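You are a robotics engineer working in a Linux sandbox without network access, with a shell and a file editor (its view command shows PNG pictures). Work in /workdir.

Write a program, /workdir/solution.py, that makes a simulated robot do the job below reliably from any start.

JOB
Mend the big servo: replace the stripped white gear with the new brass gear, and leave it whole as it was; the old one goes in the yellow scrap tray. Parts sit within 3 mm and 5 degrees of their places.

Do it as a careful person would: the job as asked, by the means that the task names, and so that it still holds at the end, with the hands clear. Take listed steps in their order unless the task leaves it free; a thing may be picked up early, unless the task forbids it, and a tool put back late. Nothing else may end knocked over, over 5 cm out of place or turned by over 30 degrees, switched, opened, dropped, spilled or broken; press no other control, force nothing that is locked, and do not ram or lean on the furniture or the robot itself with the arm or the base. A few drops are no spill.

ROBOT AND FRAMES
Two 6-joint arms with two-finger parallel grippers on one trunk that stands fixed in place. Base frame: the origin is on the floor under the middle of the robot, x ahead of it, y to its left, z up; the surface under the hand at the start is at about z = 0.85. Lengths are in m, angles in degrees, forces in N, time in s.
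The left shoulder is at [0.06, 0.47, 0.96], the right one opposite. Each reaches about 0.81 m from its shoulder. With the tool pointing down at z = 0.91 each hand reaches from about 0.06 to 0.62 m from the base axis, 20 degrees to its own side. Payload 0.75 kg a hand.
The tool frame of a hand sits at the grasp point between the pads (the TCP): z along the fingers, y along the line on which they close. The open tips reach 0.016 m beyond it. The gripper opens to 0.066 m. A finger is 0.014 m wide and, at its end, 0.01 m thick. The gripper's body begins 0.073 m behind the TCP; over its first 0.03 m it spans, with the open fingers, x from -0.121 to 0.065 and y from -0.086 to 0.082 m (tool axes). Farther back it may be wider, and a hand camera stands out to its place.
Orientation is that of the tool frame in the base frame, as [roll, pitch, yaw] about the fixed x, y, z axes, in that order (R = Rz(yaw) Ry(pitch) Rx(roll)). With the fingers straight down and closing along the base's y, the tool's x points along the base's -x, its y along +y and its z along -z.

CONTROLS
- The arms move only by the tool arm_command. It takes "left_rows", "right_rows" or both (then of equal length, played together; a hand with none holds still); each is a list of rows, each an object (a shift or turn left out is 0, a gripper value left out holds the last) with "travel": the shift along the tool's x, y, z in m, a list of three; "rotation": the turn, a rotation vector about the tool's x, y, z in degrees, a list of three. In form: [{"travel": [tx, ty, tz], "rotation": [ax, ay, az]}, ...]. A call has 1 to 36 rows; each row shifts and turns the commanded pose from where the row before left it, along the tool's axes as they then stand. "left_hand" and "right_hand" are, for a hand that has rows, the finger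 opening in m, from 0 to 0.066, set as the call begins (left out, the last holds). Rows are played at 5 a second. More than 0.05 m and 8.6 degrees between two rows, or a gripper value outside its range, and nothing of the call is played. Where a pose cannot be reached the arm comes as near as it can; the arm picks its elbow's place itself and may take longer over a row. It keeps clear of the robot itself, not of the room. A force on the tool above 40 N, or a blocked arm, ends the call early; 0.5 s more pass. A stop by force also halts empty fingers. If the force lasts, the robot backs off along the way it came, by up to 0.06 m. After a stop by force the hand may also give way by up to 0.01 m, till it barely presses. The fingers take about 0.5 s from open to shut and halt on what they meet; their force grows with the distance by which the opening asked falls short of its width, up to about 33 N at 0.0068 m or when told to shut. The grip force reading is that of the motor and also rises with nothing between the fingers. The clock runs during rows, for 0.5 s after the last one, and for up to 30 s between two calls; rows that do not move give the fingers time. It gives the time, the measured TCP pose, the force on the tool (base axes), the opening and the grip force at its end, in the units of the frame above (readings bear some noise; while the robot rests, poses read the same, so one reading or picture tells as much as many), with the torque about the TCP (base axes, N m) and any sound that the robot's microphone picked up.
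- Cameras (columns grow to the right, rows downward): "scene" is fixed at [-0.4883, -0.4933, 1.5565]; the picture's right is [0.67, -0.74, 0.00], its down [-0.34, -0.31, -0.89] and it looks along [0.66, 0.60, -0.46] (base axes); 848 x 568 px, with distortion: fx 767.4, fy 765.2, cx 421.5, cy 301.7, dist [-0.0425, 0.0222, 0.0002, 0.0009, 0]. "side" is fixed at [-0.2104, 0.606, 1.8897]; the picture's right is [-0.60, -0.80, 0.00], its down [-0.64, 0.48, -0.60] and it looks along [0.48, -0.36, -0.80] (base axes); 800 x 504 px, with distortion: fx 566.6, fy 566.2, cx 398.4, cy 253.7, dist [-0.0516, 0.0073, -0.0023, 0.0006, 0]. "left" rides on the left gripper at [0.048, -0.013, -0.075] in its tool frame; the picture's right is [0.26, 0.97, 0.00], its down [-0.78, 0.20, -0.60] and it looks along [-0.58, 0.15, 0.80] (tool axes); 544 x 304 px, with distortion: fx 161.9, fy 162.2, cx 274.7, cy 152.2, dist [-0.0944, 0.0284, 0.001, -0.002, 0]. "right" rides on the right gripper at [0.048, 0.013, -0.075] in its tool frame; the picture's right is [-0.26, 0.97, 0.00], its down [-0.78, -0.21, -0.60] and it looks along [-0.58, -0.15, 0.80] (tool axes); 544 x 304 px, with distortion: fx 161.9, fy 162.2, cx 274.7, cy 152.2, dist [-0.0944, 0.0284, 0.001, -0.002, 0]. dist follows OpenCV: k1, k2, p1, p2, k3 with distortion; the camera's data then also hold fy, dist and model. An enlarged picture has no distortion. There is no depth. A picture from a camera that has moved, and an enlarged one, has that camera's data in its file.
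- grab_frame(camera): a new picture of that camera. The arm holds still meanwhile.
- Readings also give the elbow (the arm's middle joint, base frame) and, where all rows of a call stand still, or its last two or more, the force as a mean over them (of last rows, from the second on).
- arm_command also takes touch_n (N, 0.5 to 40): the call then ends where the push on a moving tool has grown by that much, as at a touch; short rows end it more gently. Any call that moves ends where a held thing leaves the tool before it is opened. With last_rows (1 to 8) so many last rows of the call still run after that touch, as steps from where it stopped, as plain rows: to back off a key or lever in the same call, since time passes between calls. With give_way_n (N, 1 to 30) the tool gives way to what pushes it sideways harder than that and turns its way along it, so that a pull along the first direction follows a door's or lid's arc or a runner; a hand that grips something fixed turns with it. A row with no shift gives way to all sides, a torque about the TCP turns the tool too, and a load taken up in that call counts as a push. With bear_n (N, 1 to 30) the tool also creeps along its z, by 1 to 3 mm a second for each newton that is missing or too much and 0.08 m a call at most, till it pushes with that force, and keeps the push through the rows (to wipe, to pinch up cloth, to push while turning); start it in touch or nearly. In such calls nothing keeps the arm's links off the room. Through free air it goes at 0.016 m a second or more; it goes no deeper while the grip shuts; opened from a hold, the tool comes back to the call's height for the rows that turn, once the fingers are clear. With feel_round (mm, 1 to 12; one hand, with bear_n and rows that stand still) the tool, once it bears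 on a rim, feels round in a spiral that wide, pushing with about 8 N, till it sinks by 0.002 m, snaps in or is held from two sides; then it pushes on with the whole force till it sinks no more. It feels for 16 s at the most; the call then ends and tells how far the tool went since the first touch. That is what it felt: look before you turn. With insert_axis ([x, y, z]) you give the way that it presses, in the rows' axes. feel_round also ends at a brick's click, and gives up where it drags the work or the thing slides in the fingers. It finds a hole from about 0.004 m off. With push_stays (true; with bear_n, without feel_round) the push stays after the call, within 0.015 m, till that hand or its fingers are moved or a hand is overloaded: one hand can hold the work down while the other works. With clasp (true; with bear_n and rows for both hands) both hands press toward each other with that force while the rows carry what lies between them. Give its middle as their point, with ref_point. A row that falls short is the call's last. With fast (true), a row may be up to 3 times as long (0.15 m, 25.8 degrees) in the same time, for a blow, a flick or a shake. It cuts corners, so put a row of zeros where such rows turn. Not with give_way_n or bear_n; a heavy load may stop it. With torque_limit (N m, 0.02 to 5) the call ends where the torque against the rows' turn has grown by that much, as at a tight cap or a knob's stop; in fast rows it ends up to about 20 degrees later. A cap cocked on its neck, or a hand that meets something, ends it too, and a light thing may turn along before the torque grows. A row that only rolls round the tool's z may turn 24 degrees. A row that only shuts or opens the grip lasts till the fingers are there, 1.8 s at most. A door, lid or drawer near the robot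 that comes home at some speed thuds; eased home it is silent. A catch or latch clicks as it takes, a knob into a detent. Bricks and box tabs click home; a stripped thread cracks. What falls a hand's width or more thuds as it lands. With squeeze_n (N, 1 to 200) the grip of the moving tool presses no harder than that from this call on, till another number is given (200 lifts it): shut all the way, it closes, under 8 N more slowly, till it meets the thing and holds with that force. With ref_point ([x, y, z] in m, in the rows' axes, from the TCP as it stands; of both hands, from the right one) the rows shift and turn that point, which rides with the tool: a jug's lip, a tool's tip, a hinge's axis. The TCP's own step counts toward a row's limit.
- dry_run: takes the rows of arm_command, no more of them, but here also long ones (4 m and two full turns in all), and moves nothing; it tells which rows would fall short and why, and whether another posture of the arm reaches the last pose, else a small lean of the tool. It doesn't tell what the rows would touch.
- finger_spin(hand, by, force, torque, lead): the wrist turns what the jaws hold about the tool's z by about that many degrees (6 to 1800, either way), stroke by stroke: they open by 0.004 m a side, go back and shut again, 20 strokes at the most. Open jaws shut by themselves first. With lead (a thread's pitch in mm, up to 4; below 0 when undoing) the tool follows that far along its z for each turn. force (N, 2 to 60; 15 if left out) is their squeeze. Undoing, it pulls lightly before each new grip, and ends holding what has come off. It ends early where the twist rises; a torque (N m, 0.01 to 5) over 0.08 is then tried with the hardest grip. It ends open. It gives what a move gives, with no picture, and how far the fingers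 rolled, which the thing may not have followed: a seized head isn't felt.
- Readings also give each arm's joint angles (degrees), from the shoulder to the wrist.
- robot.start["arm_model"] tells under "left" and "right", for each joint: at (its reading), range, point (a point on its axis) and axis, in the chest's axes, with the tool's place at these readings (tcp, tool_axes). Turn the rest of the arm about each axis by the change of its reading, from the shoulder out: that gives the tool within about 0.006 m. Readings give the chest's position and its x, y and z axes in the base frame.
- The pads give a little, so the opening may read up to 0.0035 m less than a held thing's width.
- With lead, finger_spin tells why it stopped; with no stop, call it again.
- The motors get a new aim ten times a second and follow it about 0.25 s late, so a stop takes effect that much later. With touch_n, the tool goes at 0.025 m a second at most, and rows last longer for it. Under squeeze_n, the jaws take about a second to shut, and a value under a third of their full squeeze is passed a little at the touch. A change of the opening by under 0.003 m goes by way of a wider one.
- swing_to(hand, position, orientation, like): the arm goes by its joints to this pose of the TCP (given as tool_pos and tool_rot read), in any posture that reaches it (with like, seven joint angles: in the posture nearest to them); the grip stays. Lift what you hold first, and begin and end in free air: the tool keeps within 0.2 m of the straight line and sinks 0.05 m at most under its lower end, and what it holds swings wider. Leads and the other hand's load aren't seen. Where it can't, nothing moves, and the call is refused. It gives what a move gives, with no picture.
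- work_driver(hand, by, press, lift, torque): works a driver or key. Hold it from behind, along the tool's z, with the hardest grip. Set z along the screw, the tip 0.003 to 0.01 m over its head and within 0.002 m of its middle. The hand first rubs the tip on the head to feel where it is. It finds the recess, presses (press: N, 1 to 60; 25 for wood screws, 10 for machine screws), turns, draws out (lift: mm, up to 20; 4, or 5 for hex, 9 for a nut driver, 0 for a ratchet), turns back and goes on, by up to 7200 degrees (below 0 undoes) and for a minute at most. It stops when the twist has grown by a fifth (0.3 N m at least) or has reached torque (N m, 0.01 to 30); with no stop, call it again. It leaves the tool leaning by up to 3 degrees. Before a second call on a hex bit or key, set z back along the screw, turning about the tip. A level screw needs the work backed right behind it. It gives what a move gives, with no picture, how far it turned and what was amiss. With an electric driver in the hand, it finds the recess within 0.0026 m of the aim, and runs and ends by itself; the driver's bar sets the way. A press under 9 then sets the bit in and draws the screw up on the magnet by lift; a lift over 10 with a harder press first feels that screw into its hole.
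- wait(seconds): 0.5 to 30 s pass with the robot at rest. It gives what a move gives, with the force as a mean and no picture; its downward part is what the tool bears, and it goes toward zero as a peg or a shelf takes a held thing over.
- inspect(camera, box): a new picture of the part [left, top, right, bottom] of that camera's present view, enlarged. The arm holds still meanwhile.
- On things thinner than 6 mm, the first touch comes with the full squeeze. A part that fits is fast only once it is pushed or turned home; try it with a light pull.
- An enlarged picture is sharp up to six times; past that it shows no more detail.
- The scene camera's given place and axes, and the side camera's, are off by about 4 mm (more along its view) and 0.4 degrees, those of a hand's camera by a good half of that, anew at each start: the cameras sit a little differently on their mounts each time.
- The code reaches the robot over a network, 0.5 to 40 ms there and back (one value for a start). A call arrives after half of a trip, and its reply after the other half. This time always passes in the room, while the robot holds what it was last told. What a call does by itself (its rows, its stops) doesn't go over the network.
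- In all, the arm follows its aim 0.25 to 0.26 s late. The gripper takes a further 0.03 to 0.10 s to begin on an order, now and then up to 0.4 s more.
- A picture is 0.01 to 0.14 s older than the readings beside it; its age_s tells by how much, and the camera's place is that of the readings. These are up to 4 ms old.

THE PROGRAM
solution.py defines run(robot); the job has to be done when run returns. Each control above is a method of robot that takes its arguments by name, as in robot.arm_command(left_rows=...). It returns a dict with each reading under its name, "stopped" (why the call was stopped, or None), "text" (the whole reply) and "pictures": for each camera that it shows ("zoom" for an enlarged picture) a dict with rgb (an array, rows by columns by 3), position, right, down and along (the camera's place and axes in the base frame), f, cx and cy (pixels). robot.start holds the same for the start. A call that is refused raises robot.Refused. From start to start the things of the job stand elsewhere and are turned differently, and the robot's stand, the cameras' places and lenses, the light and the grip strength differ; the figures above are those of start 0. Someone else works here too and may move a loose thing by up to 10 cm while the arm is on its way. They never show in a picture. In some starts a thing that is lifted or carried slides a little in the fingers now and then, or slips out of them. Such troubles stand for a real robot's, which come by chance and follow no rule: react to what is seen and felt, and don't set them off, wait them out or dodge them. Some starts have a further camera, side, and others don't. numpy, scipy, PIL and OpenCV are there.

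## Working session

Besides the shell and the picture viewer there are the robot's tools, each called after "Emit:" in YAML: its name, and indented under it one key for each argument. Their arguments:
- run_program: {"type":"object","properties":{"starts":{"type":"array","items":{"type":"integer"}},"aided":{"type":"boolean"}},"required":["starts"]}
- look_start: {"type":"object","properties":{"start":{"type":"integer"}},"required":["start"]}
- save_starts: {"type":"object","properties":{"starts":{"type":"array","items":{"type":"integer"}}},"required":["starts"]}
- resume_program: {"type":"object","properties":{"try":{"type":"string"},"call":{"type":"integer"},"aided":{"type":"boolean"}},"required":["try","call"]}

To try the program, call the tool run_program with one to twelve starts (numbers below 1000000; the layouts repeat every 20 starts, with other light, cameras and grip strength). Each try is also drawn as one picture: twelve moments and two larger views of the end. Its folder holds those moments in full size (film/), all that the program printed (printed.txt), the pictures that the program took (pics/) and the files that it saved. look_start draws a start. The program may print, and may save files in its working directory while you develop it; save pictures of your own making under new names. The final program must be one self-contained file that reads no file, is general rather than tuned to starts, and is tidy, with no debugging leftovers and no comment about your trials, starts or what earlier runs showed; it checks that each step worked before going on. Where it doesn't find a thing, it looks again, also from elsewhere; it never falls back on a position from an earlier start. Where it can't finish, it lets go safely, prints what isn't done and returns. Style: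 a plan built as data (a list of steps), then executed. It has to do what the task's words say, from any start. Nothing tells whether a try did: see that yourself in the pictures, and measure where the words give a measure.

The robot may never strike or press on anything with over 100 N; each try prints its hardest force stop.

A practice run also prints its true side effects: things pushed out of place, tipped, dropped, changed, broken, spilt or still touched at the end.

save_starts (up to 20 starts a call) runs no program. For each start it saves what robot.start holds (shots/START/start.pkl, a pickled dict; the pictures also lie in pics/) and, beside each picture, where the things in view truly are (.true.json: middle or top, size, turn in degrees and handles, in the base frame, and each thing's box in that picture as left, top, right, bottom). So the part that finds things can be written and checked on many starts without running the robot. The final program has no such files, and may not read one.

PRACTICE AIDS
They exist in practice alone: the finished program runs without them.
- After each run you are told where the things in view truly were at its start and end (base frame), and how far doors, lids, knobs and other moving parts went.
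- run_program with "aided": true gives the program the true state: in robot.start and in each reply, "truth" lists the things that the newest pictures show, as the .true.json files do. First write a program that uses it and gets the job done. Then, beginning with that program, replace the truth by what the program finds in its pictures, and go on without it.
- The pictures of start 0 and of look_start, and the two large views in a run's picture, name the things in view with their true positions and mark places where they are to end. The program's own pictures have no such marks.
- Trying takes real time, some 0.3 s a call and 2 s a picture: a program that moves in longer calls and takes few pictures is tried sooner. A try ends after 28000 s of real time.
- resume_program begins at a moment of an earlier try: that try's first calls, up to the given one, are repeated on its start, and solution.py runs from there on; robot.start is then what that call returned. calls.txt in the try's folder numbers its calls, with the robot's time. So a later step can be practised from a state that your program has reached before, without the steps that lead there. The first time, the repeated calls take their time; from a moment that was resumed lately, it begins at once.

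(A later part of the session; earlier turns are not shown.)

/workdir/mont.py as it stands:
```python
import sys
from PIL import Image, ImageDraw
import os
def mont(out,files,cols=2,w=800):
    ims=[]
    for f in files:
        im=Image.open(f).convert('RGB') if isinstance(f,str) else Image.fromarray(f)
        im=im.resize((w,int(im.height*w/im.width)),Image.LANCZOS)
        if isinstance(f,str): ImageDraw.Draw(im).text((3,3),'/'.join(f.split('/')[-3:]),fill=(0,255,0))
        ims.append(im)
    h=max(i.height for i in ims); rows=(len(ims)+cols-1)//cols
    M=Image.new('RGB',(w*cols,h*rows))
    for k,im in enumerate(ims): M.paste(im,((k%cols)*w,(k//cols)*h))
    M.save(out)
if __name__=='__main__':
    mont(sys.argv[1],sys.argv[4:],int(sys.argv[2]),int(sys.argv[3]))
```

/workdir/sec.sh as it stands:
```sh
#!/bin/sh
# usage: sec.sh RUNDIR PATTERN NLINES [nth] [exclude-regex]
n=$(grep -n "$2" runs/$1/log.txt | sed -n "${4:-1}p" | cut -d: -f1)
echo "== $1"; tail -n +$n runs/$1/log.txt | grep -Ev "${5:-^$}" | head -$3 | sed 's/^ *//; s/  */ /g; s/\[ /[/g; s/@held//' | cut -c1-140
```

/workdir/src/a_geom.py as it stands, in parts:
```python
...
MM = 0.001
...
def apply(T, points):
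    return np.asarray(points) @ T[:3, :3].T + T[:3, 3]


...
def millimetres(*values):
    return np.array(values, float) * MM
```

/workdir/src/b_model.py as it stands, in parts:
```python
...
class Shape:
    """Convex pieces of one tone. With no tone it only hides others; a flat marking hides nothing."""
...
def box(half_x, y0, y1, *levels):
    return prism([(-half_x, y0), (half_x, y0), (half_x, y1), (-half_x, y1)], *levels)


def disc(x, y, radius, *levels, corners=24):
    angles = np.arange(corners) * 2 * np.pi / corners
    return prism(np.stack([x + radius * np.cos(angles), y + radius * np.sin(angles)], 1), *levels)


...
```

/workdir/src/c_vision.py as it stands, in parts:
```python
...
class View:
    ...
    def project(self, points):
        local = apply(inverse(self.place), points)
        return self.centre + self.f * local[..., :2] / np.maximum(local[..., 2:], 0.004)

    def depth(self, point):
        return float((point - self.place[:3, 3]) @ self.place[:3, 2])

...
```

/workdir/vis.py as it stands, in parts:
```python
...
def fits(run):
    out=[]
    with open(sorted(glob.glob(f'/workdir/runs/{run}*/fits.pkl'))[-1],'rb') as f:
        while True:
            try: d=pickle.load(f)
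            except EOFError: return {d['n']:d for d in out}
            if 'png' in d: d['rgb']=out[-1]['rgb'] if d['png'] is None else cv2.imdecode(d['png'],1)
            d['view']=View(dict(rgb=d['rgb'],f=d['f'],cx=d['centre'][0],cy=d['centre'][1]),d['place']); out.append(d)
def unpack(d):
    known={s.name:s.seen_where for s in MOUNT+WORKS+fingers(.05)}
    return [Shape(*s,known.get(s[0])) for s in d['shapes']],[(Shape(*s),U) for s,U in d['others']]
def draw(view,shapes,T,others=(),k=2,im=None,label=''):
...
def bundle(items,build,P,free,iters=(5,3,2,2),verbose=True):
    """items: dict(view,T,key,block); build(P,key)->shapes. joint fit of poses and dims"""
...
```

```bash
cd /workdir && python3 - <<'E'
from vis import *
ims=[]
for run,ns in (('023_start5',(157,161,165,179,162,183)),('023_start2',(206,214,222,217)),('023_start6',(3,)),('023_start14',(5,))):
    F=fits(run)
    for n in ns:
        d=F[n]; sh,ot=unpack(d); ims.append(draw(d['view'],sh,d['T'],ot,label=f"{run[4:]} {n} {d['tag']} {d['support']:.2f}"))
mont('v/a.png',ims,3,620)
E
```

```text
(no output)
```

View /workdir/v/a.png

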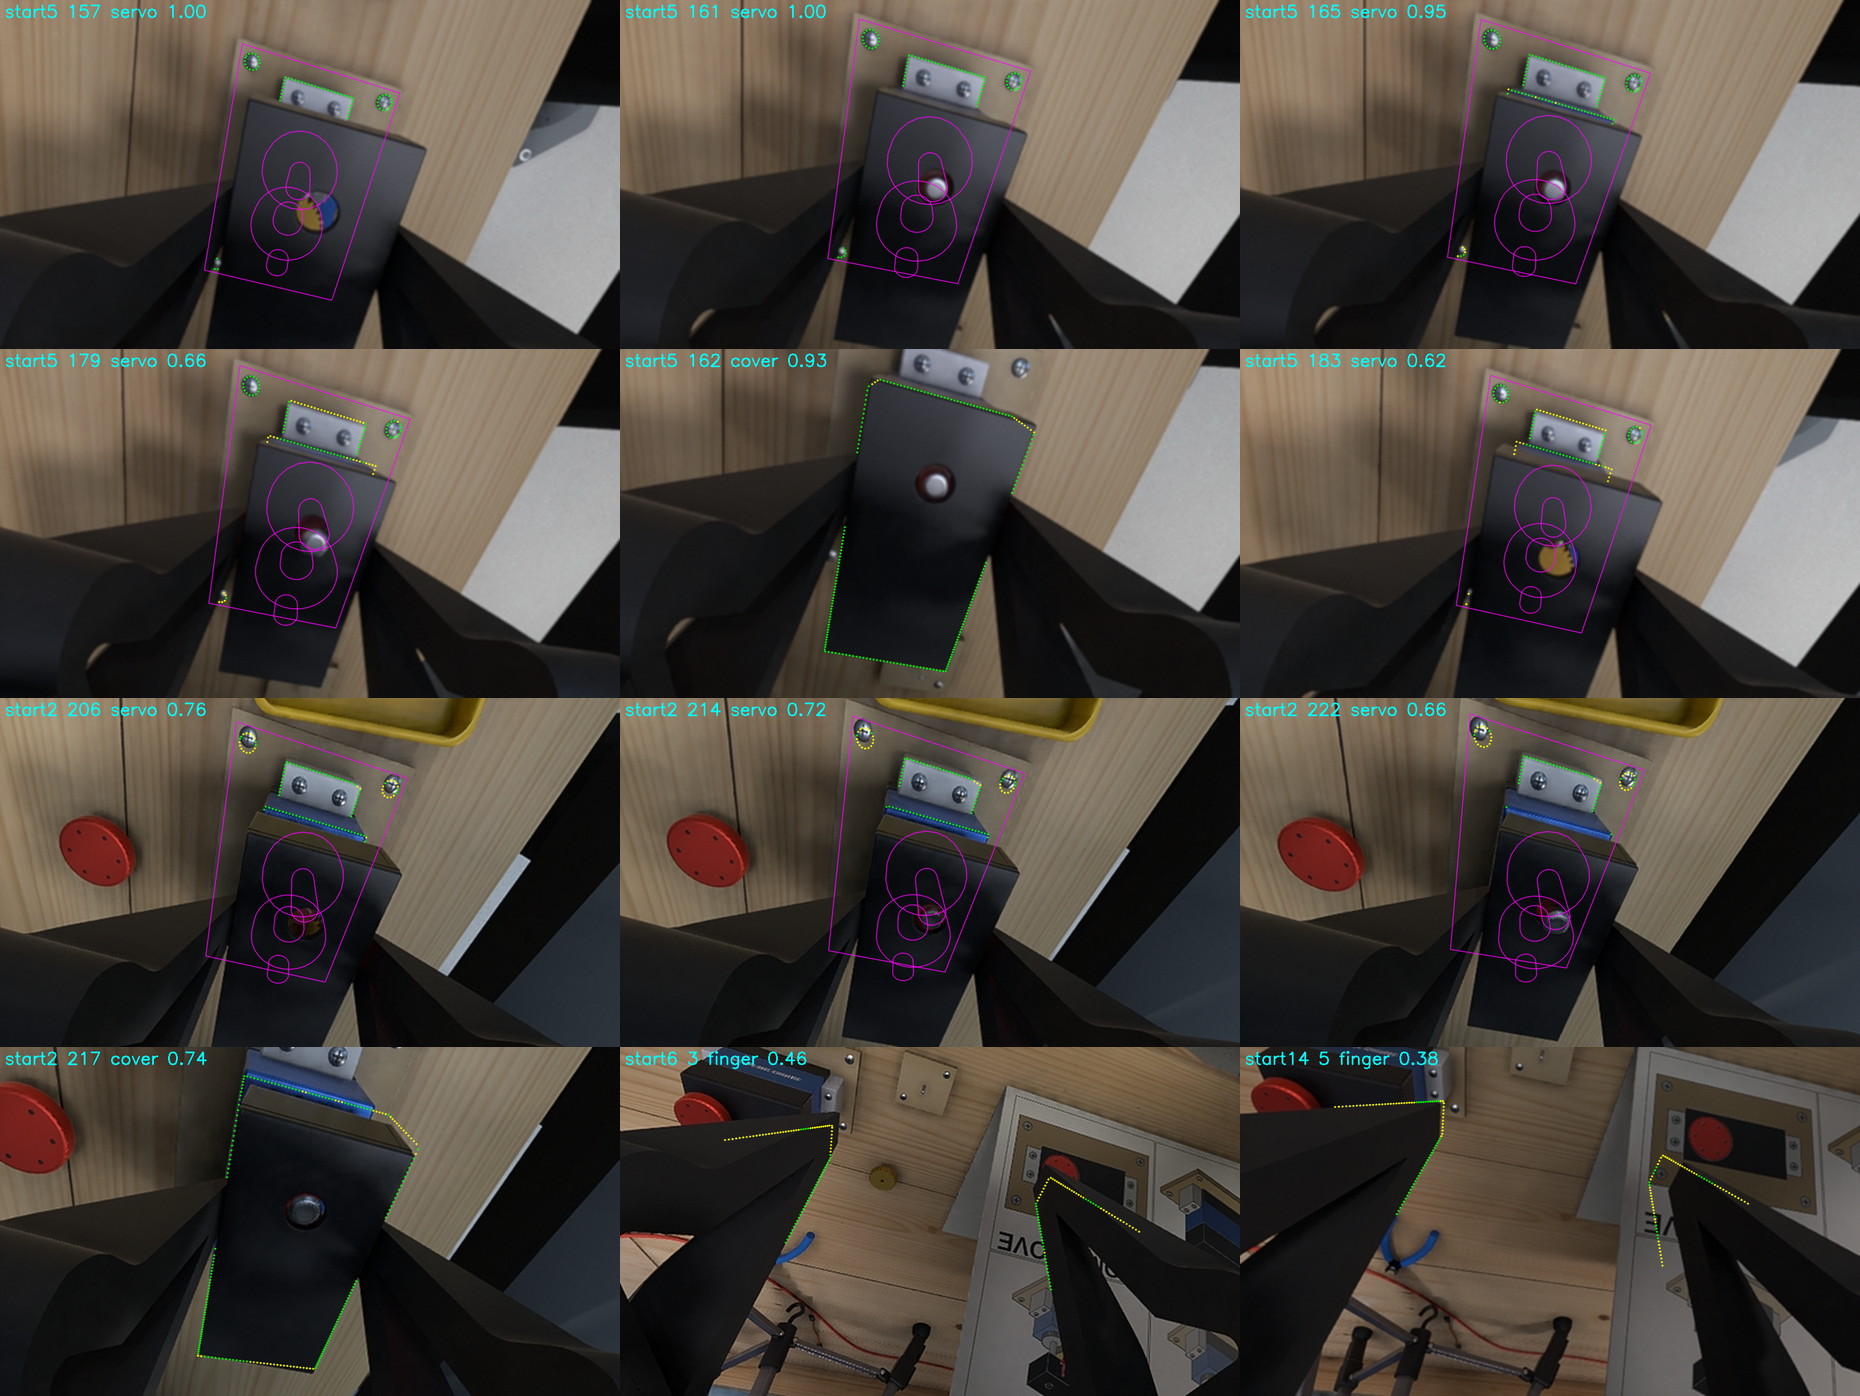

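```bash
cd /workdir && python3 - <<'E'
from vis import *
ims=[]
for run in ('023_start5','023_start2','023_start9','023_start10'):
    F=fits(run); L=open(f'runs/{run}/log.txt').read(); import re
    seg=L[L.index('> shift cover servo'):]; seg=seg[:seg.index('> put_on cover')]
    ns=[int(x) for x in re.findall(r'#(\d+) cover',seg)]
    for n in (ns[-3],ns[-2],ns[-1]):
        d=F[n]; sh,ot=unpack(d); ims.append(draw(d['view'],sh,d['T'],ot,label=f"{run[4:]} {n} {d['tag']} {d['support']:.2f}"))
mont('v/a.png',[i[:,200:900] for i in ims],3,560)
E
```

```text
(no output)
```

View /workdir/v/a.png

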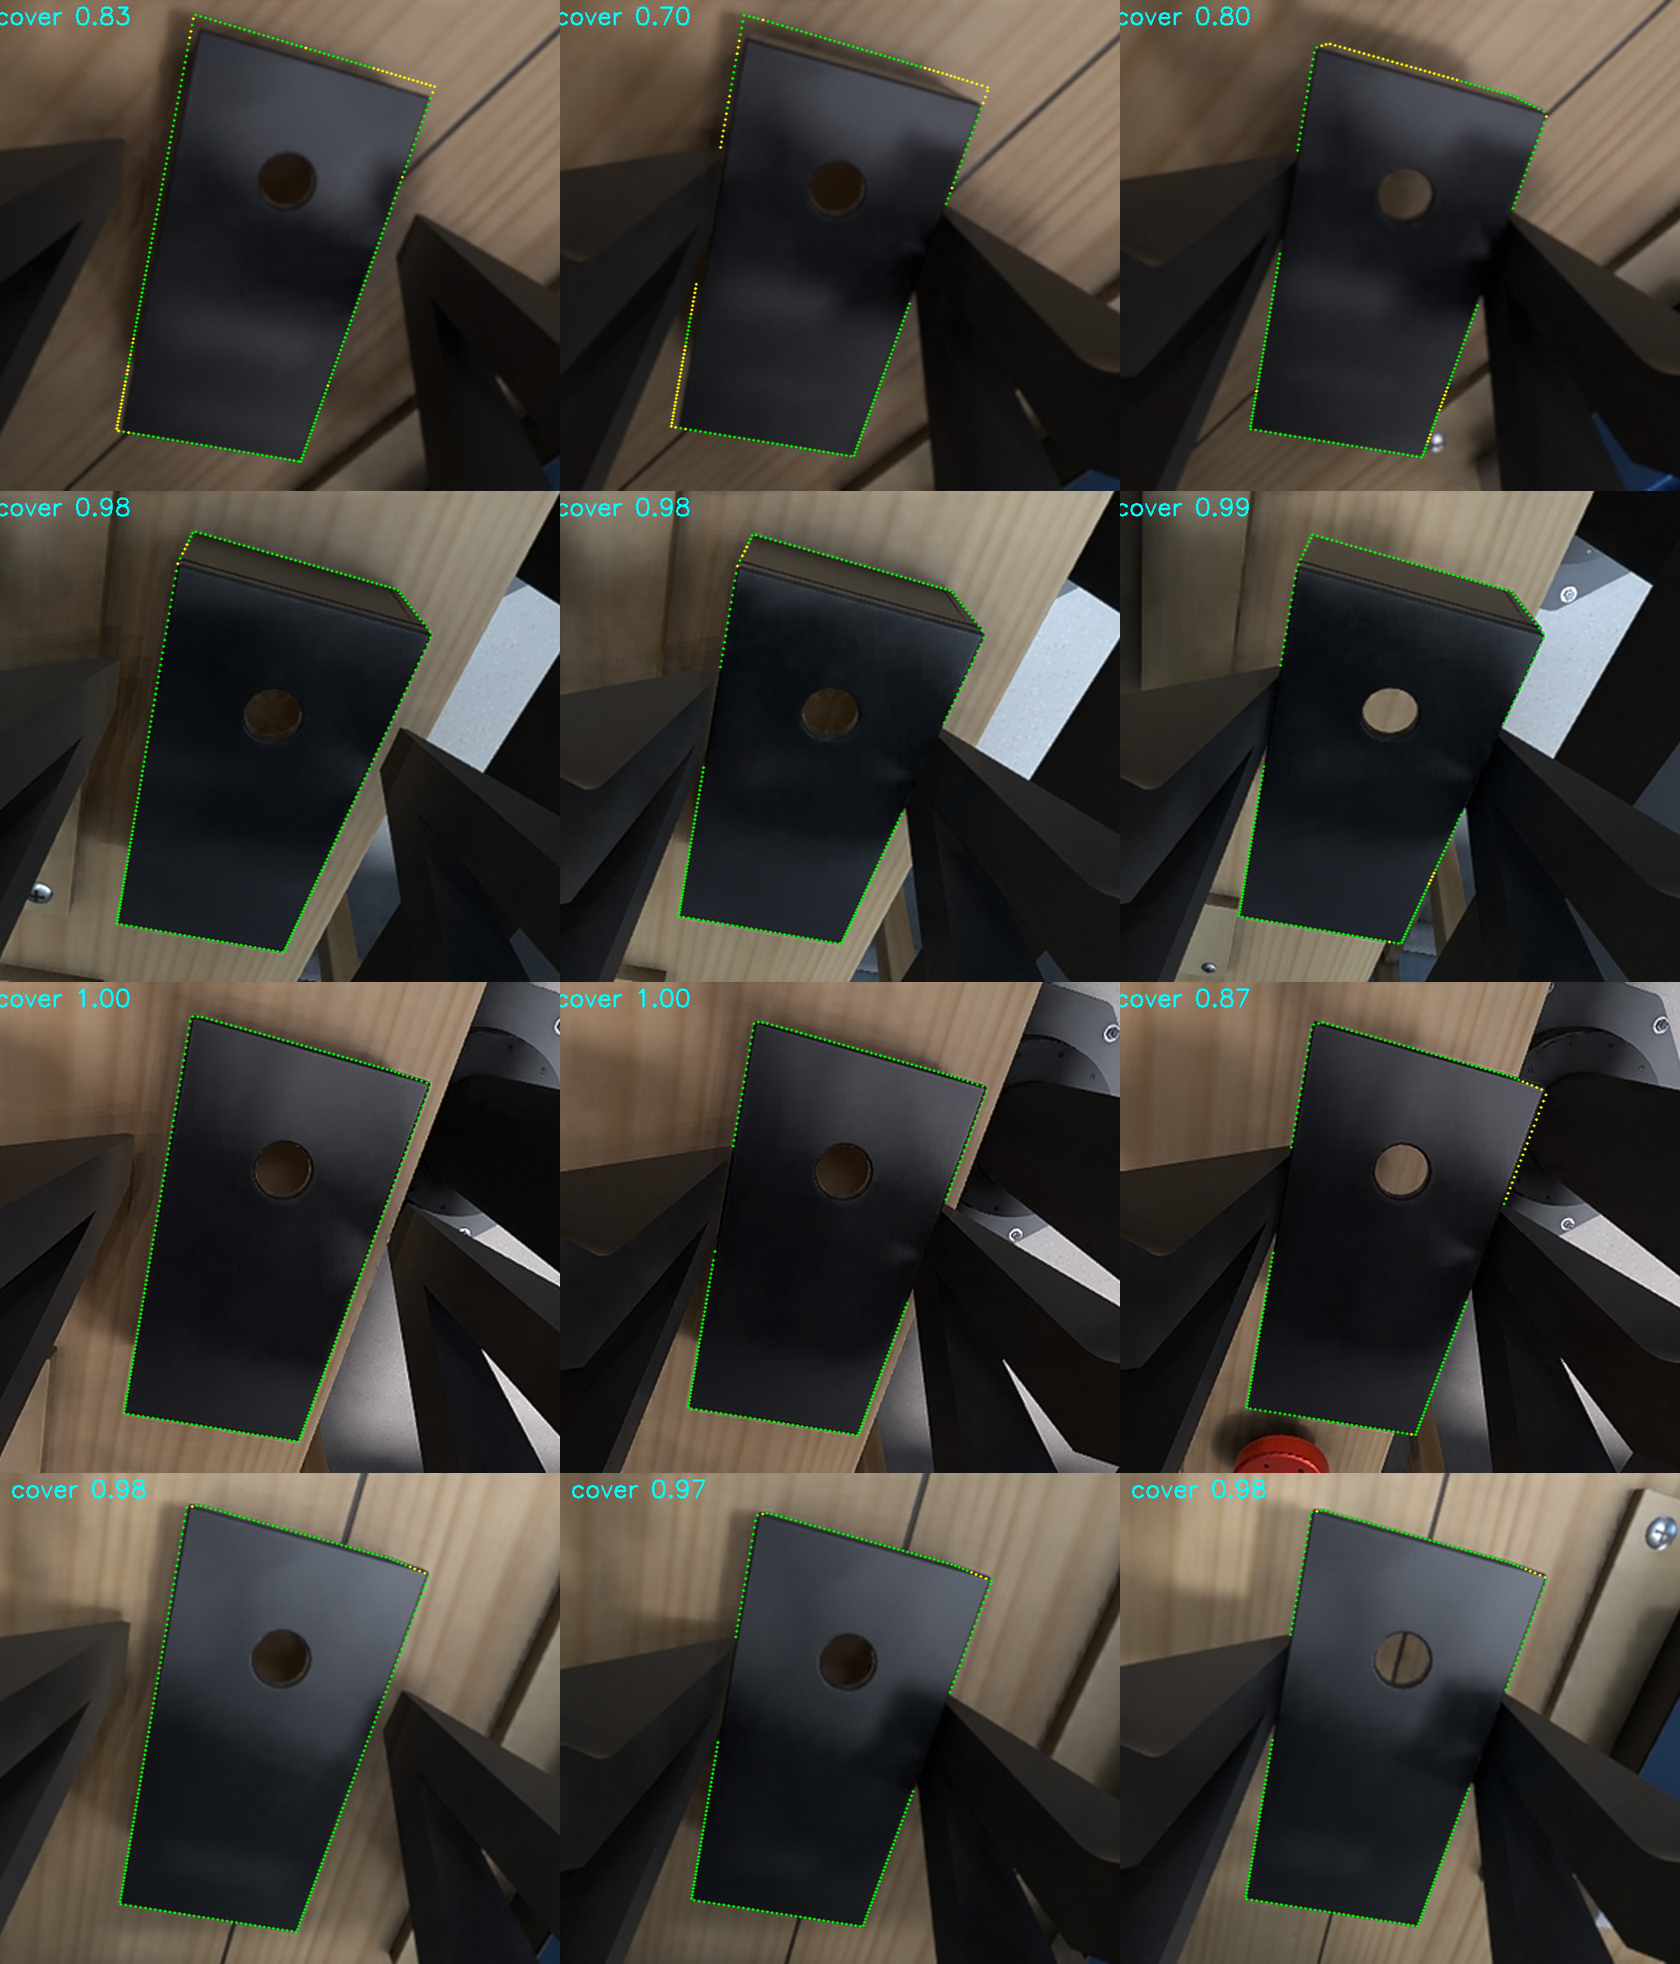

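```bash
cd /workdir && for s in 5 9 13; do ./sec.sh 023_start$s "> put_on brass" 60 1 "#[0-9]+ brass|TRUE [wac]|@held|easiest" | awk '/let_go/{exit} {print}' | cut -d' ' -f3,4,7- | tr '\n' '|'; echo; done;  python3 - <<'E'
from vis import *
import re
ims=[]
for run in ('023_start5','023_start2','023_start9','023_start10','023_start15','023_start7'):
    F=fits(run); L=open(f'runs/{run}/log.txt').read()
    seg=L[L.index('> put_on cover'):]
    ns=[int(x) for x in re.findall(r'#(\d+) servo',seg)]
    d=F[ns[2]]; c=d['view'].project(apply(d['T'],millimetres(0,-42,-25))).astype(int); ims.append(d['rgb'][max(c[1]-70,0):max(c[1]-70,0)+150,c[0]-110:c[0]+110])
mont('v/a.png',ims,3,600)
E
```

```text
|brass gear|[-0.4 6.9 l-20 t=157|0.98 n261 [-0.7 -0.8 -0.2] [-0.1 0.2 -0.4] |0.97 n244 [0.5 0.5 0.6] [0.1 -0.0 0.2] |0.96 n238 [-0.3 -0.0 0.1] [0.1 -0.2 0.1] |0.96 n235 [0.5 0.2 -0.4] [0.1 0.1 -0.0] |0.94 n229 [-0.2 -0.2 0.2] [-0.1 -0.1 -0.0] |0.94 n229 [-0.1 -0.0 0.0] [-0.0 0.0 -0.0] |0.94 n228 [0.0 0.4 -0.1] [0.0 0.0 0.0] |0.91 n219 [0.2 -0.0 -0.3] [0.0 -0.1 0.1] |0.91 n218 [0.1 -0.1 0.4] [-0.0 -0.1 0.0] |0.92 n214 [-0.2 0.1 -0.0] [-0.1 -0.1 0.1] |0.90 n208 [0.3 0.2 -0.1] [0.0 -0.0 0.1] |0.90 n205 [0.0 0.0 0.4] [-0.1 0.1 -0.0] |0.89 n195 [0.0 -0.1 -0.2] [0.1 -0.1 -0.0] |0.89 n190 [0.0 0.1 -0.0] [-0.0 0.1 0.0] |0.89 n193 [0.1 0.1 0.0] [0.0 -0.0 0.0] |
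|brass gear|[-0.2 5.9 l-20 t=173|0.98 n258 [0.1 -0.4 -0.2] [0.0 0.1 0.1] |0.97 n241 [-0.1 0.2 0.5] [-0.1 0.0 -0.0] |0.96 n233 [-0.0 0.1 0.1] [0.1 -0.1 -0.0] |0.96 n230 [-0.2 -0.0 -0.3] [-0.0 -0.0 0.0] |0.95 n225 [0.2 0.2 0.1] [-0.0 0.1 -0.0] |0.95 n226 [-0.2 -0.1 0.0] [-0.0 -0.1 0.1] |0.94 n221 [0.2 -0.0 -0.1] [0.0 0.0 -0.1] |0.94 n220 [0.1 0.2 0.1] [-0.0 -0.0 0.0] |0.95 n220 [0.0 0.1 -0.0] [-0.0 0.0 0.0] |0.95 n219 [0.0 -0.0 0.1] [-0.0 -0.1 -0.0] |0.93 n212 [-0.7 0.1 0.0] [-0.0 -0.0 0.0] |0.91 n200 [0.4 -0.3 0.2] [-0.0 -0.1 0.0] |0.90 n196 [-0.0 0.1 0.0] [0.0 -0.0 -0.0] |0.89 n194 [0.1 -0.0 -0.2] [-0.1 -0.1 0.0] |
|brass gear|[-0.3 5.3 l-40 t=192|0.99 n244 [-6.7 -2.3 -5.3] [-0.1 1.2 -0.6] |0.97 n226 [-0.9 0.7 0.1] [0.0 0.2 -0.2] |0.97 n225 [-0.4 -0.0 -0.2] [-0.0 -0.1 -0.1] |0.97 n225 [0.4 -0.2 0.2] [-0.1 0.0 0.0] |0.98 n226 [-0.2 0.1 -0.1] [0.0 0.0 -0.1] |0.97 n222 [-0.0 -0.0 0.0] [-0.0 0.1 0.1] |0.97 n216 [-0.2 -0.0 -0.0] [-0.0 -0.1 -0.1] |0.97 n216 [0.2 0.0 0.4] [-0.1 -0.0 -0.1] |0.97 n211 [-0.3 0.2 -0.3] [0.0 -0.1 -0.0] |0.97 n212 [0.5 0.4 -0.3] [0.1 0.0 0.1] |0.96 n211 [0.2 -0.1 0.2] [-0.0 -0.0 -0.0] |0.95 n199 [-0.3 -0.1 -0.2] [-0.0 0.0 -0.1] |0.94 n187 [-0.1 0.5 0.3] [0.1 -0.1 0.1] |0.94 n177 [0.1 -0.1 -0.3] [-0.1 0.1 -0.1] |0.92 n167 [-0.2 -0.3 0.3] [-0.0 -0.1 -0.0] |0.91 n166 [-0.1 -0.0 -0.0] [-0.0 -0.0 0.0] |
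```

View /workdir/v/a.png

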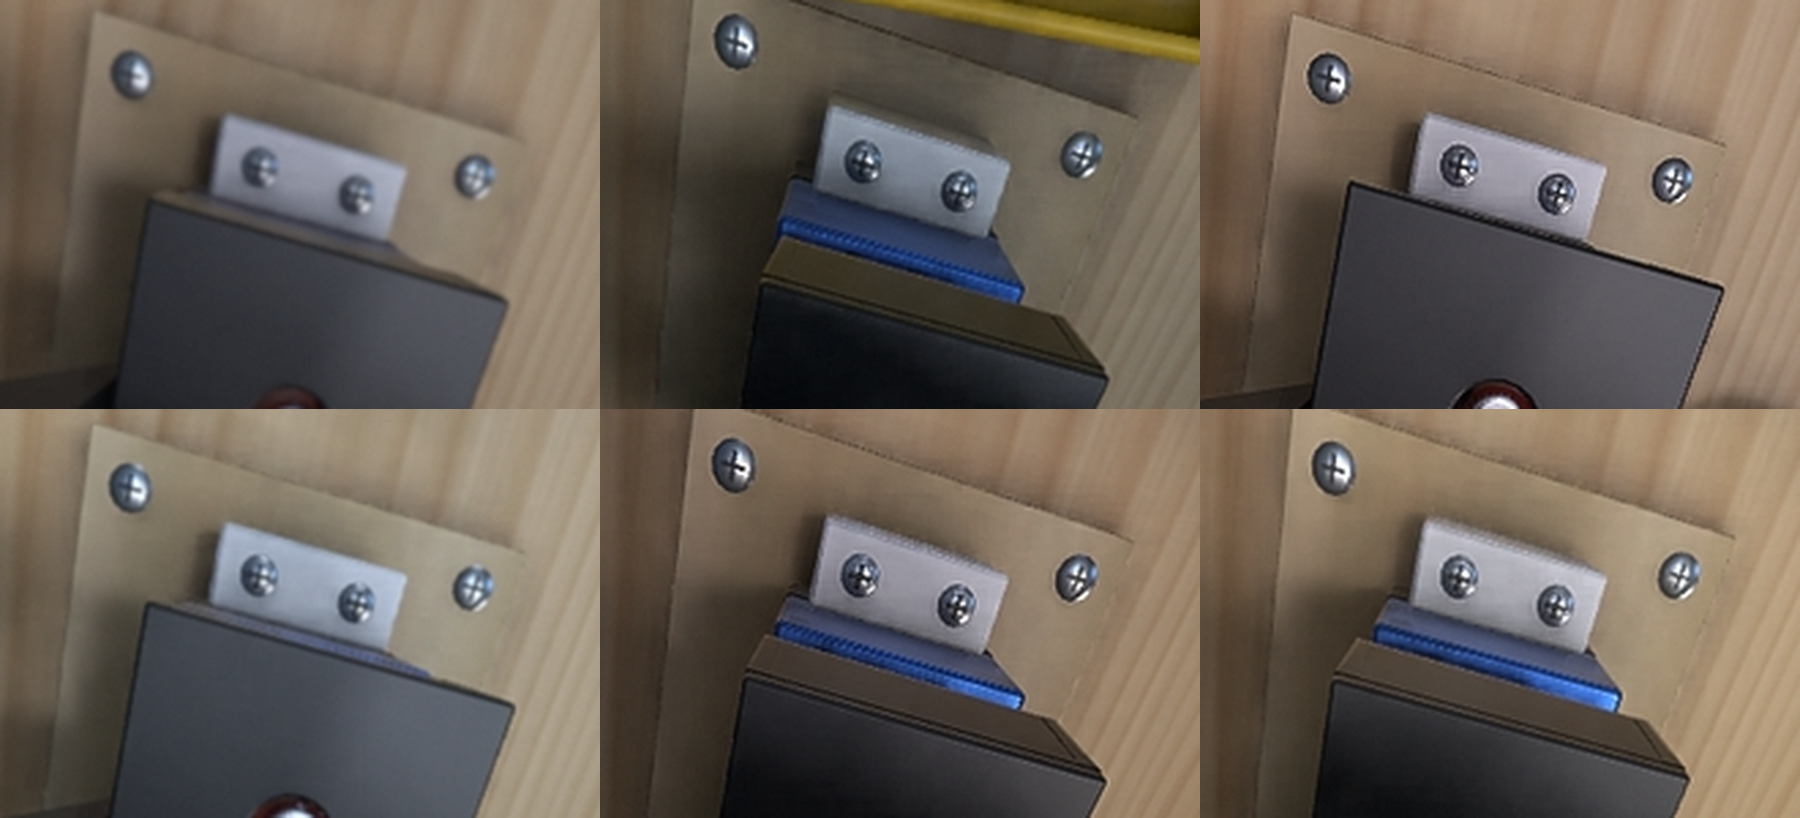

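```bash
cd /workdir && cat > cal3.py <<'E'
from vis import *
import random; random.seed(1)
def mount(P,flat=True):
    m=[]
    for end in (1,-1):
        m.append(Shape('block',[box(P['bw'],38*end,P['by']*end,P['bz'])] if flat else [box(P['bw'],38*end,P['by']*end,P['bz'],-44)],'pale',seen_where=lambda p:abs(p[:,1])>39*MM))
        if flat: m.append(Shape('post',[box(14.9,38*end,50*end,-20.2,-44)]))
        for side in (1,-1):
            m.append(Shape('screw',[disc(P['sx']*side,P['sy']*end,P['sr'],P['sz'])],'grey'))
            m.append(Shape('small screw',[disc(P['tx']*side,P['ty']*end,P['tr'],P['tz'])],'dark'))
    return m
items=[]
for run in ('023_start0','023_start5','023_start2','023_start9','023_start10','023_start15','023_start7','023_start13','022_start1'):
    F=[d for d in fits(run).values() if d['tag']=='servo' and d['support']>.85 and d['count']>190 and d['view'].depth(d['T'][:3,3])<.25]
    for d in random.sample(F,9):
        sh,ot=unpack(d); items.append(dict(view=d['view'],T=d['T'],key=len(items),block=ot,rest=sh[6:]))
for flat in (True,False):
    P=dict(bw=14.9,by=50,bz=-20.2,sx=32.25,sy=52.2,sr=3.4,sz=-43.6,tx=8,ty=44,tr=2.9,tz=-19.5)
    its=[dict(i) for i in items]
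    bundle(its,lambda P,k:mount(P,flat)+items[k]['rest'],P,list(P),iters=(5,3,2,2))
    for nm in ('block','screw','small screw','top','cover'): print(nm,np.percentile([i['fit'].shares[nm] for i in its if nm in i['fit'].shares],[10,50]).round(2).tolist(),end=' ')
    print()
E
time python3 cal3.py
```

```text
5 [ 0.89  0.42] {'bw': 15.02, 'by': 50.17, 'bz': -20.78, 'sx': 32.22, 'sy': 52.18, 'sr': 3.41, 'sz': -43.55, 'tx': 8.03, 'ty': 44.24, 'tr': 3.01, 'tz': -19.69}
3 [ 0.94  0.37] {'bw': 15.03, 'by': 50.24, 'bz': -20.83, 'sx': 32.21, 'sy': 52.19, 'sr': 3.43, 'sz': -43.54, 'tx': 8.04, 'ty': 44.3, 'tr': 3.03, 'tz': -19.68}
2 [ 0.94  0.36] {'bw': 15.02, 'by': 50.27, 'bz': -20.77, 'sx': 32.17, 'sy': 52.16, 'sr': 3.44, 'sz': -43.42, 'tx': 8.03, 'ty': 44.32, 'tr': 3.03, 'tz': -19.61}
2 [ 0.94  0.36] {'bw': 15.01, 'by': 50.28, 'bz': -20.73, 'sx': 32.14, 'sy': 52.14, 'sr': 3.45, 'sz': -43.33, 'tx': 8.03, 'ty': 44.33, 'tr': 3.03, 'tz': -19.56}
block [0.86, 0.98] screw [0.85, 0.96] small screw [0.83, 0.93] top [0.88, 0.95] cover [0.83, 0.9] 
5 [ 0.89  0.40] {'bw': 14.97, 'by': 50.05, 'bz': -20.5, 'sx': 32.29, 'sy': 52.24, 'sr': 3.45, 'sz': -43.85, 'tx': 8.05, 'ty': 44.26, 'tr': 3.0, 'tz': -19.84}
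3 [ 0.94  0.37] {'bw': 14.99, 'by': 50.11, 'bz': -20.56, 'sx': 32.32, 'sy': 52.28, 'sr': 3.46, 'sz': -43.98, 'tx': 8.06, 'ty': 44.32, 'tr': 3.03, 'tz': -19.94}
2 [ 0.94  0.36] {'bw': 14.99, 'by': 50.13, 'bz': -20.55, 'sx': 32.32, 'sy': 52.29, 'sr': 3.47, 'sz': -44.0, 'tx': 8.06, 'ty': 44.34, 'tr': 3.04, 'tz': -19.99}
2 [ 0.94  0.36] {'bw': 14.99, 'by': 50.15, 'bz': -20.54, 'sx': 32.32, 'sy': 52.29, 'sr': 3.47, 'sz': -44.0, 'tx': 8.06, 'ty': 44.34, 'tr': 3.04, 'tz': -20.0}
block [0.95, 1.0] screw [0.86, 0.96] small screw [0.83, 0.92] top [0.87, 0.95] cover [0.84, 0.93] 
real	1m51.916s
user	1m50.786s
sys	0m1.272s
```

```bash
cd /workdir && cat > cal4.py <<'E'
from vis import *
import random; random.seed(1)
def cover(P,k=None):
    return [Shape('lid',[box(P['w'],-P['l'],P['l'],24)],'blue'),Shape('hole',[disc(0,P['hy'],P['hr'],P['hz'])],'not blue'),Shape('cover',[box(P['W'],-P['L'],P['L'],0,P['Z'])],'dark',.4)]
items=[]
for run in ('023_start0','023_start5','023_start2','023_start9','023_start10','023_start15','023_start7','023_start13','022_start1'):
    F=[d for d in fits(run).values() if d['tag']=='cover' and d['support']>.85 and d['count']>150]
    for d in F[:10]:
        sh,ot=unpack(d); items.append(dict(view=d['view'],T=d['T'],key=0,block=ot,run=run,n=d['n'],T0=d['T']))
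P=dict(w=19,l=38,hy=-19,hr=4.8,hz=23.5,W=19,L=38,Z=24)
bundle(items,cover,P,['w','l','hy','hr','hz'],iters=(6,4,3,2))
for nm in ('lid','hole','cover'): print(nm,np.percentile([i['fit'].shares[nm] for i in items if nm in i['fit'].shares],[10,50]).round(2).tolist(),end=' ')
ims=[draw(i['view'],cover(P),i['T'],i['block'],label=f"{i['run'][4:]} {i['n']} {i['fit'].support:.2f}")[:,200:900] for i in items[::6]]
mont('v/a.png',ims,5,380)
E
time python3 cal4.py
```

```text
6 [ 0.87  0.35] {'w': 18.94, 'l': 38.04, 'hy': -19.15, 'hr': 4.61, 'hz': 24.02}
4 [ 0.90  0.30] {'w': 18.93, 'l': 38.04, 'hy': -19.17, 'hr': 4.6, 'hz': 24.1}
3 [ 0.90  0.29] {'w': 18.93, 'l': 38.04, 'hy': -19.17, 'hr': 4.61, 'hz': 24.13}
2 [ 0.90  0.29] {'w': 18.93, 'l': 38.03, 'hy': -19.15, 'hr': 4.61, 'hz': 24.14}
lid [0.77, 0.89] hole [0.45, 1.0] cover [0.83, 0.97] 
real	0m47.358s
user	0m46.083s
sys	0m1.351s
```

View /workdir/v/a.png

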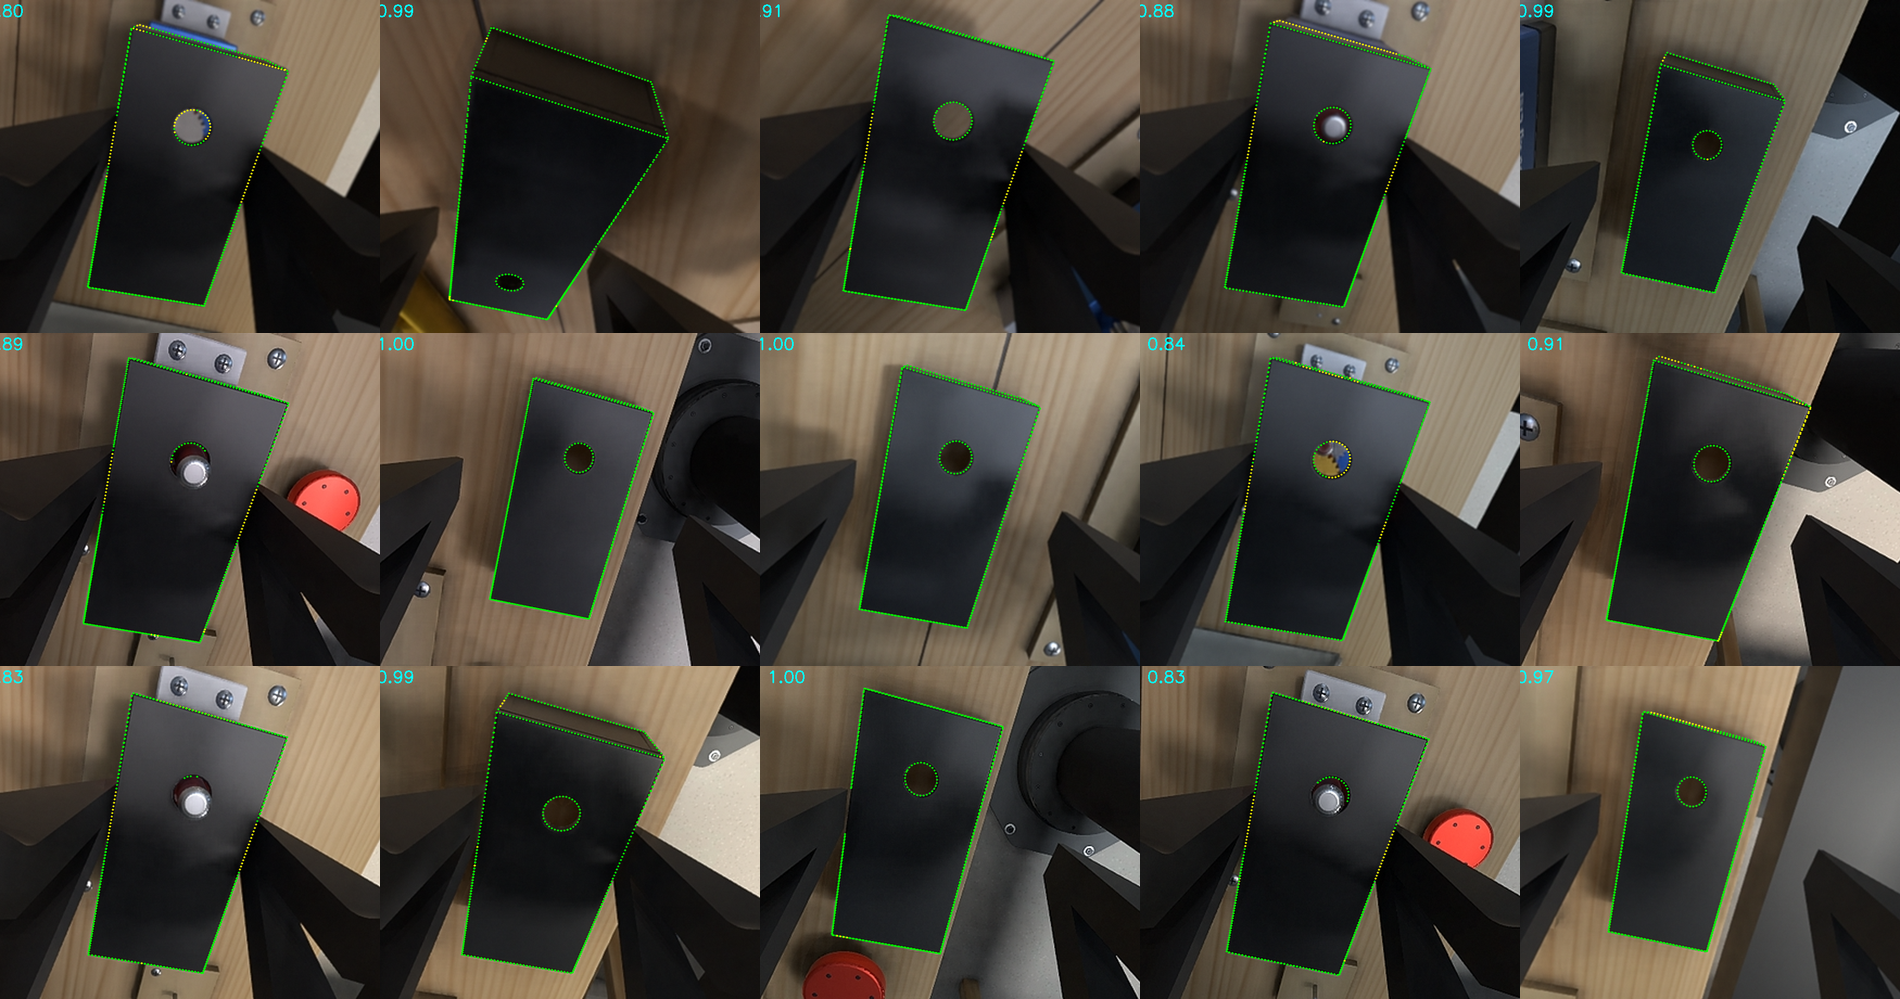

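```bash
cd /workdir && grep -h " tray 0" runs/023_start*/log.txt | awk '$3>0.45' | sed 's/^ *//; s/  */ /g; s/\[ /[/g' | cut -d' ' -f1,3,4,13- | awk 'NR%3==0' | head -24; ./sec.sh 023_start2 "> take brass" 46 1 "TRUE [wac]|brass 0\.[0-5]|easiest"; python3 - <<'E'
from vis import *
import re
ims=[]
for run,pat,k in (('023_start4',r'#(\d+) tray',-1),('023_start5',r'#(\d+) tray 0.[0-6]',-12),('023_start9',r'#(\d+) tray',-1),('023_start13',r'#(\d+) tray',-1),('023_start2',r'#(\d+) brass',6),('023_start2',r'#(\d+) brass',24),('023_start5',r'#(\d+) white',3),('023_start10',r'#(\d+) cover',-1),('023_start2',r'#(\d+) brass',42)):
    F=fits(run); L=open(f'runs/{run}/log.txt').read()
    n=[int(x) for x in re.findall(pat,L)][k]
    d=F[n]; sh,ot=unpack(d); ims.append(draw(d['view'],sh,d['T'],ot,label=f"{run[4:]} {n} {d['tag']} {d['support']:.2f}"))
mont('v/a.png',ims,3,560)
E
```

```text
#15 0.69 n129 at [-11.0 -204.5 -16.0] [-1.1 2.1 89.4]
#18 0.84 n178 at [-6.2 -236.0 -57.9] [0.3 -0.2 0.2]
#7 0.84 n178 at [-6.1 -235.9 -56.6] [0.2 -0.4 0.2]
#15 0.76 n171 at [-6.8 -216.8 -25.5] [5.0 1.9 -88.2]
#51 0.86 n231 at [-6.5 -229.1 -51.8] [0.4 -0.5 0.1]
#17 0.83 n75 at [-10.8 -200.3 -15.8] [-1.6 -1.0 -90.2]
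> white gear
#14 0.72 n155 at [-1.6 -233.0 -45.0] [-6.4 -2.8 -91.7]
#54 0.76 n227 at [-12.3 -235.3 -50.3] [-0.2 -1.5 0.7]
#10 0.78 n98 at [0.5 -117.7 -55.6] [-0.1 0.0 6.8]
#19 0.78 n106 at [-7.7 -101.3 -9.8] [-6.6 -1.8 -85.0]
#82 0.70 n114 at [1.8 -107.8 -46.5] [-10.1 -1.2 -171.4]
#88 0.71 n143 at [-2.0 -109.5 -44.7] [-7.9 -0.7 -171.7]
#8 0.84 n179 at [-6.4 -236.0 -56.1] [0.2 -0.3 0.3]
#15 0.85 n180 at [-6.3 -236.1 -56.1] [0.2 -0.3 0.3]
#9 0.51 n118 at [-16.3 -222.7 -38.8] [7.4 2.9 -3.3]
#16 0.84 n184 at [-6.4 -235.6 -55.5] [0.3 -0.4 0.4]
#9 0.84 n185 at [-5.8 -236.7 -56.4] [0.3 -0.3 0.3]
#17 0.69 n157 at [-6.3 -216.4 -24.9] [5.5 2.6 -87.9]
#57 0.64 n152 at [-11.2 -233.3 -55.8] [4.2 0.5 -0.5]
#65 0.54 n98 at [-19.2 -218.2 -54.9] [-0.3 -0.8 88.8]
#68 0.78 n136 at [-3.1 -221.6 -30.2] [-3.6 -1.0 -91.0]
#14 0.84 n174 at [-6.6 -236.1 -56.1] [0.2 -0.3 0.2]
#22 0.86 n140 at [-3.7 -225.7 -35.9] [-0.2 -0.7 -89.9]
== 023_start2
> take brass gear t=154
> choose_grip brass gear t=154
= [0.0 0.0 7.0] [122.0 122.0 -10.7]
> travel [-58.4 113.0 2.3] h4 l41 0.0415 t=154
> find brass gear t=167
> recognise brass gear t=167
#100 brass 0.82 n192 e0.53 d [-6.7 -2.7 8.1] [-4.3 7.6 -2.6] at [-46.1 101.0 -35.5] [-75.1 -7.9 162.6]
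#113 brass 0.80 n188 e0.50 d [-0.5 -0.3 0.4] [-0.5 0.8 -0.1] at [-46.0 101.2 -34.9] [-76.3 -8.6 162.1]
#114 brass 0.82 n191 e0.54 d [-0.4 -0.1 0.2] [0.1 0.8 -3.8] at [-46.0 101.0 -35.0] [-76.3 -7.7 162.1]
#115 brass 0.83 n190 e0.52 d [-0.4 -0.4 0.4] [-0.8 0.4 3.7] at [-46.1 101.3 -34.9] [-75.7 -9.3 162.3]
TROUBLE the brass gear was not where it had been seen
> recover brass gear t=167
> take brass gear t=167
> choose_grip brass gear t=167
= [0.0 0.0 7.0] [116.4 116.4 -20.5]
> travel [-51.5 100.7 14.6] h-19 l24 0.0415 t=167
#116 brass 0.89 n221 e0.47 d [-3.6 -2.3 0.6] [1.0 -0.6 0.7] at [-46.8 105.4 -34.2] [55.3 -25.2 -111.3]
#117 brass 0.89 n221 e0.46 d [-3.7 -2.1 0.5] [0.9 -0.7 -3.2] at [-46.8 105.5 -34.4] [55.2 -25.3 -111.3]
#118 brass 0.87 n213 e0.45 d [-3.5 -2.4 0.7] [1.0 -0.4 4.6] at [-46.8 105.4 -34.1] [55.5 -25.1 -111.3]
#119 brass 0.91 n306 e0.47 d [1.1 0.8 0.0] [0.2 -0.2 -0.2] at [-46.7 104.1 -34.2] [55.4 -25.4 -111.6]
#120 brass 0.92 n309 e0.47 d [1.2 0.8 0.1] [0.2 -0.4 -4.1] at [-46.7 104.0 -34.1] [55.2 -25.6 -111.6]
#121 brass 0.91 n305 e0.47 d [1.0 0.8 0.0] [0.2 -0.2 3.8] at [-46.7 104.1 -34.2] [55.3 -25.4 -111.6]
STOPPED stopped in row 2 (left hand): the force on the tool passed its limit at 40 N (the readings are from after the stop); the commanded p
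TROUBLE the left arm stopped: stopped in row 2 (left hand): the force on the tool passed its limit at 40 N (the readings are from after the 
> recover brass gear t=183
> take brass gear t=183
> choose_grip brass gear t=183
= [0.0 0.0 7.0] [116.4 116.4 -20.5]
> travel [-52.1 103.6 15.3] h-20 l25 0.0415 t=183
#122 brass 0.89 n231 e0.46 d [-0.4 -0.6 -0.5] [0.0 0.2 0.0] at [-46.5 104.8 -34.7] [55.5 -25.5 -111.5]
#123 brass 0.87 n225 e0.45 d [-0.5 -0.3 -0.3] [0.1 0.0 -3.9] at [-46.5 104.6 -34.4] [55.3 -25.8 -111.4]
#124 brass 0.89 n228 e0.46 d [-0.4 -0.7 -0.6] [-0.1 0.4 3.9] at [-46.5 104.8 -34.7] [55.6 -25.3 -111.5]
#125 brass 0.89 n319 e0.46 d [0.8 0.6 0.8] [-0.1 -0.2 -0.0] at [-47.1 103.8 -34.1] [55.2 -25.4 -111.6]
#126 brass 0.88 n313 e0.46 d [0.8 0.5 0.8] [-0.1 -0.1 -4.1] at [-47.1 103.8 -34.1] [55.3 -25.4 -111.6]
#127 brass 0.89 n320 e0.45 d [0.7 0.6 0.8] [-0.2 -0.2 3.9] at [-47.1 103.8 -34.1] [55.2 -25.4 -111.6]
STOPPED stopped in row 2 (left hand): the force on the tool passed its limit at 42 N (the readings are from after the stop); the commanded p
TROUBLE the left arm stopped: stopped in row 2 (left hand): the force on the tool passed its limit at 42 N (the readings are from after the 
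> recover brass gear t=193
> take brass gear t=193
> choose_grip brass gear t=193
= [0.0 0.0 7.0] [116.4 116.4 -20.5]
> travel [-52.5 103.3 15.3] h-20 l25 0.0415 t=193
#128 brass 0.95 n220 e0.48 d [-1.0 -1.0 -0.9] [-0.2 -0.0 0.1] at [-46.6 105.1 -34.9] [55.0 -25.3 -111.5]
#129 brass 0.95 n216 e0.48 d [-1.0 -0.9 -0.9] [-0.1 -0.1 -3.8] at [-46.7 105.1 -34.9] [54.9 -25.4 -111.5]
#130 brass 0.95 n220 e0.48 d [-0.9 -1.1 -0.9] [-0.3 0.1 4.0] at [-46.6 105.2 -34.9] [55.1 -25.0 -111.6]
#131 brass 0.90 n301 e0.43 d [1.0 1.0 0.4] [0.5 0.1 -0.2] at [-46.7 103.8 -34.4] [55.5 -25.6 -111.6]
```

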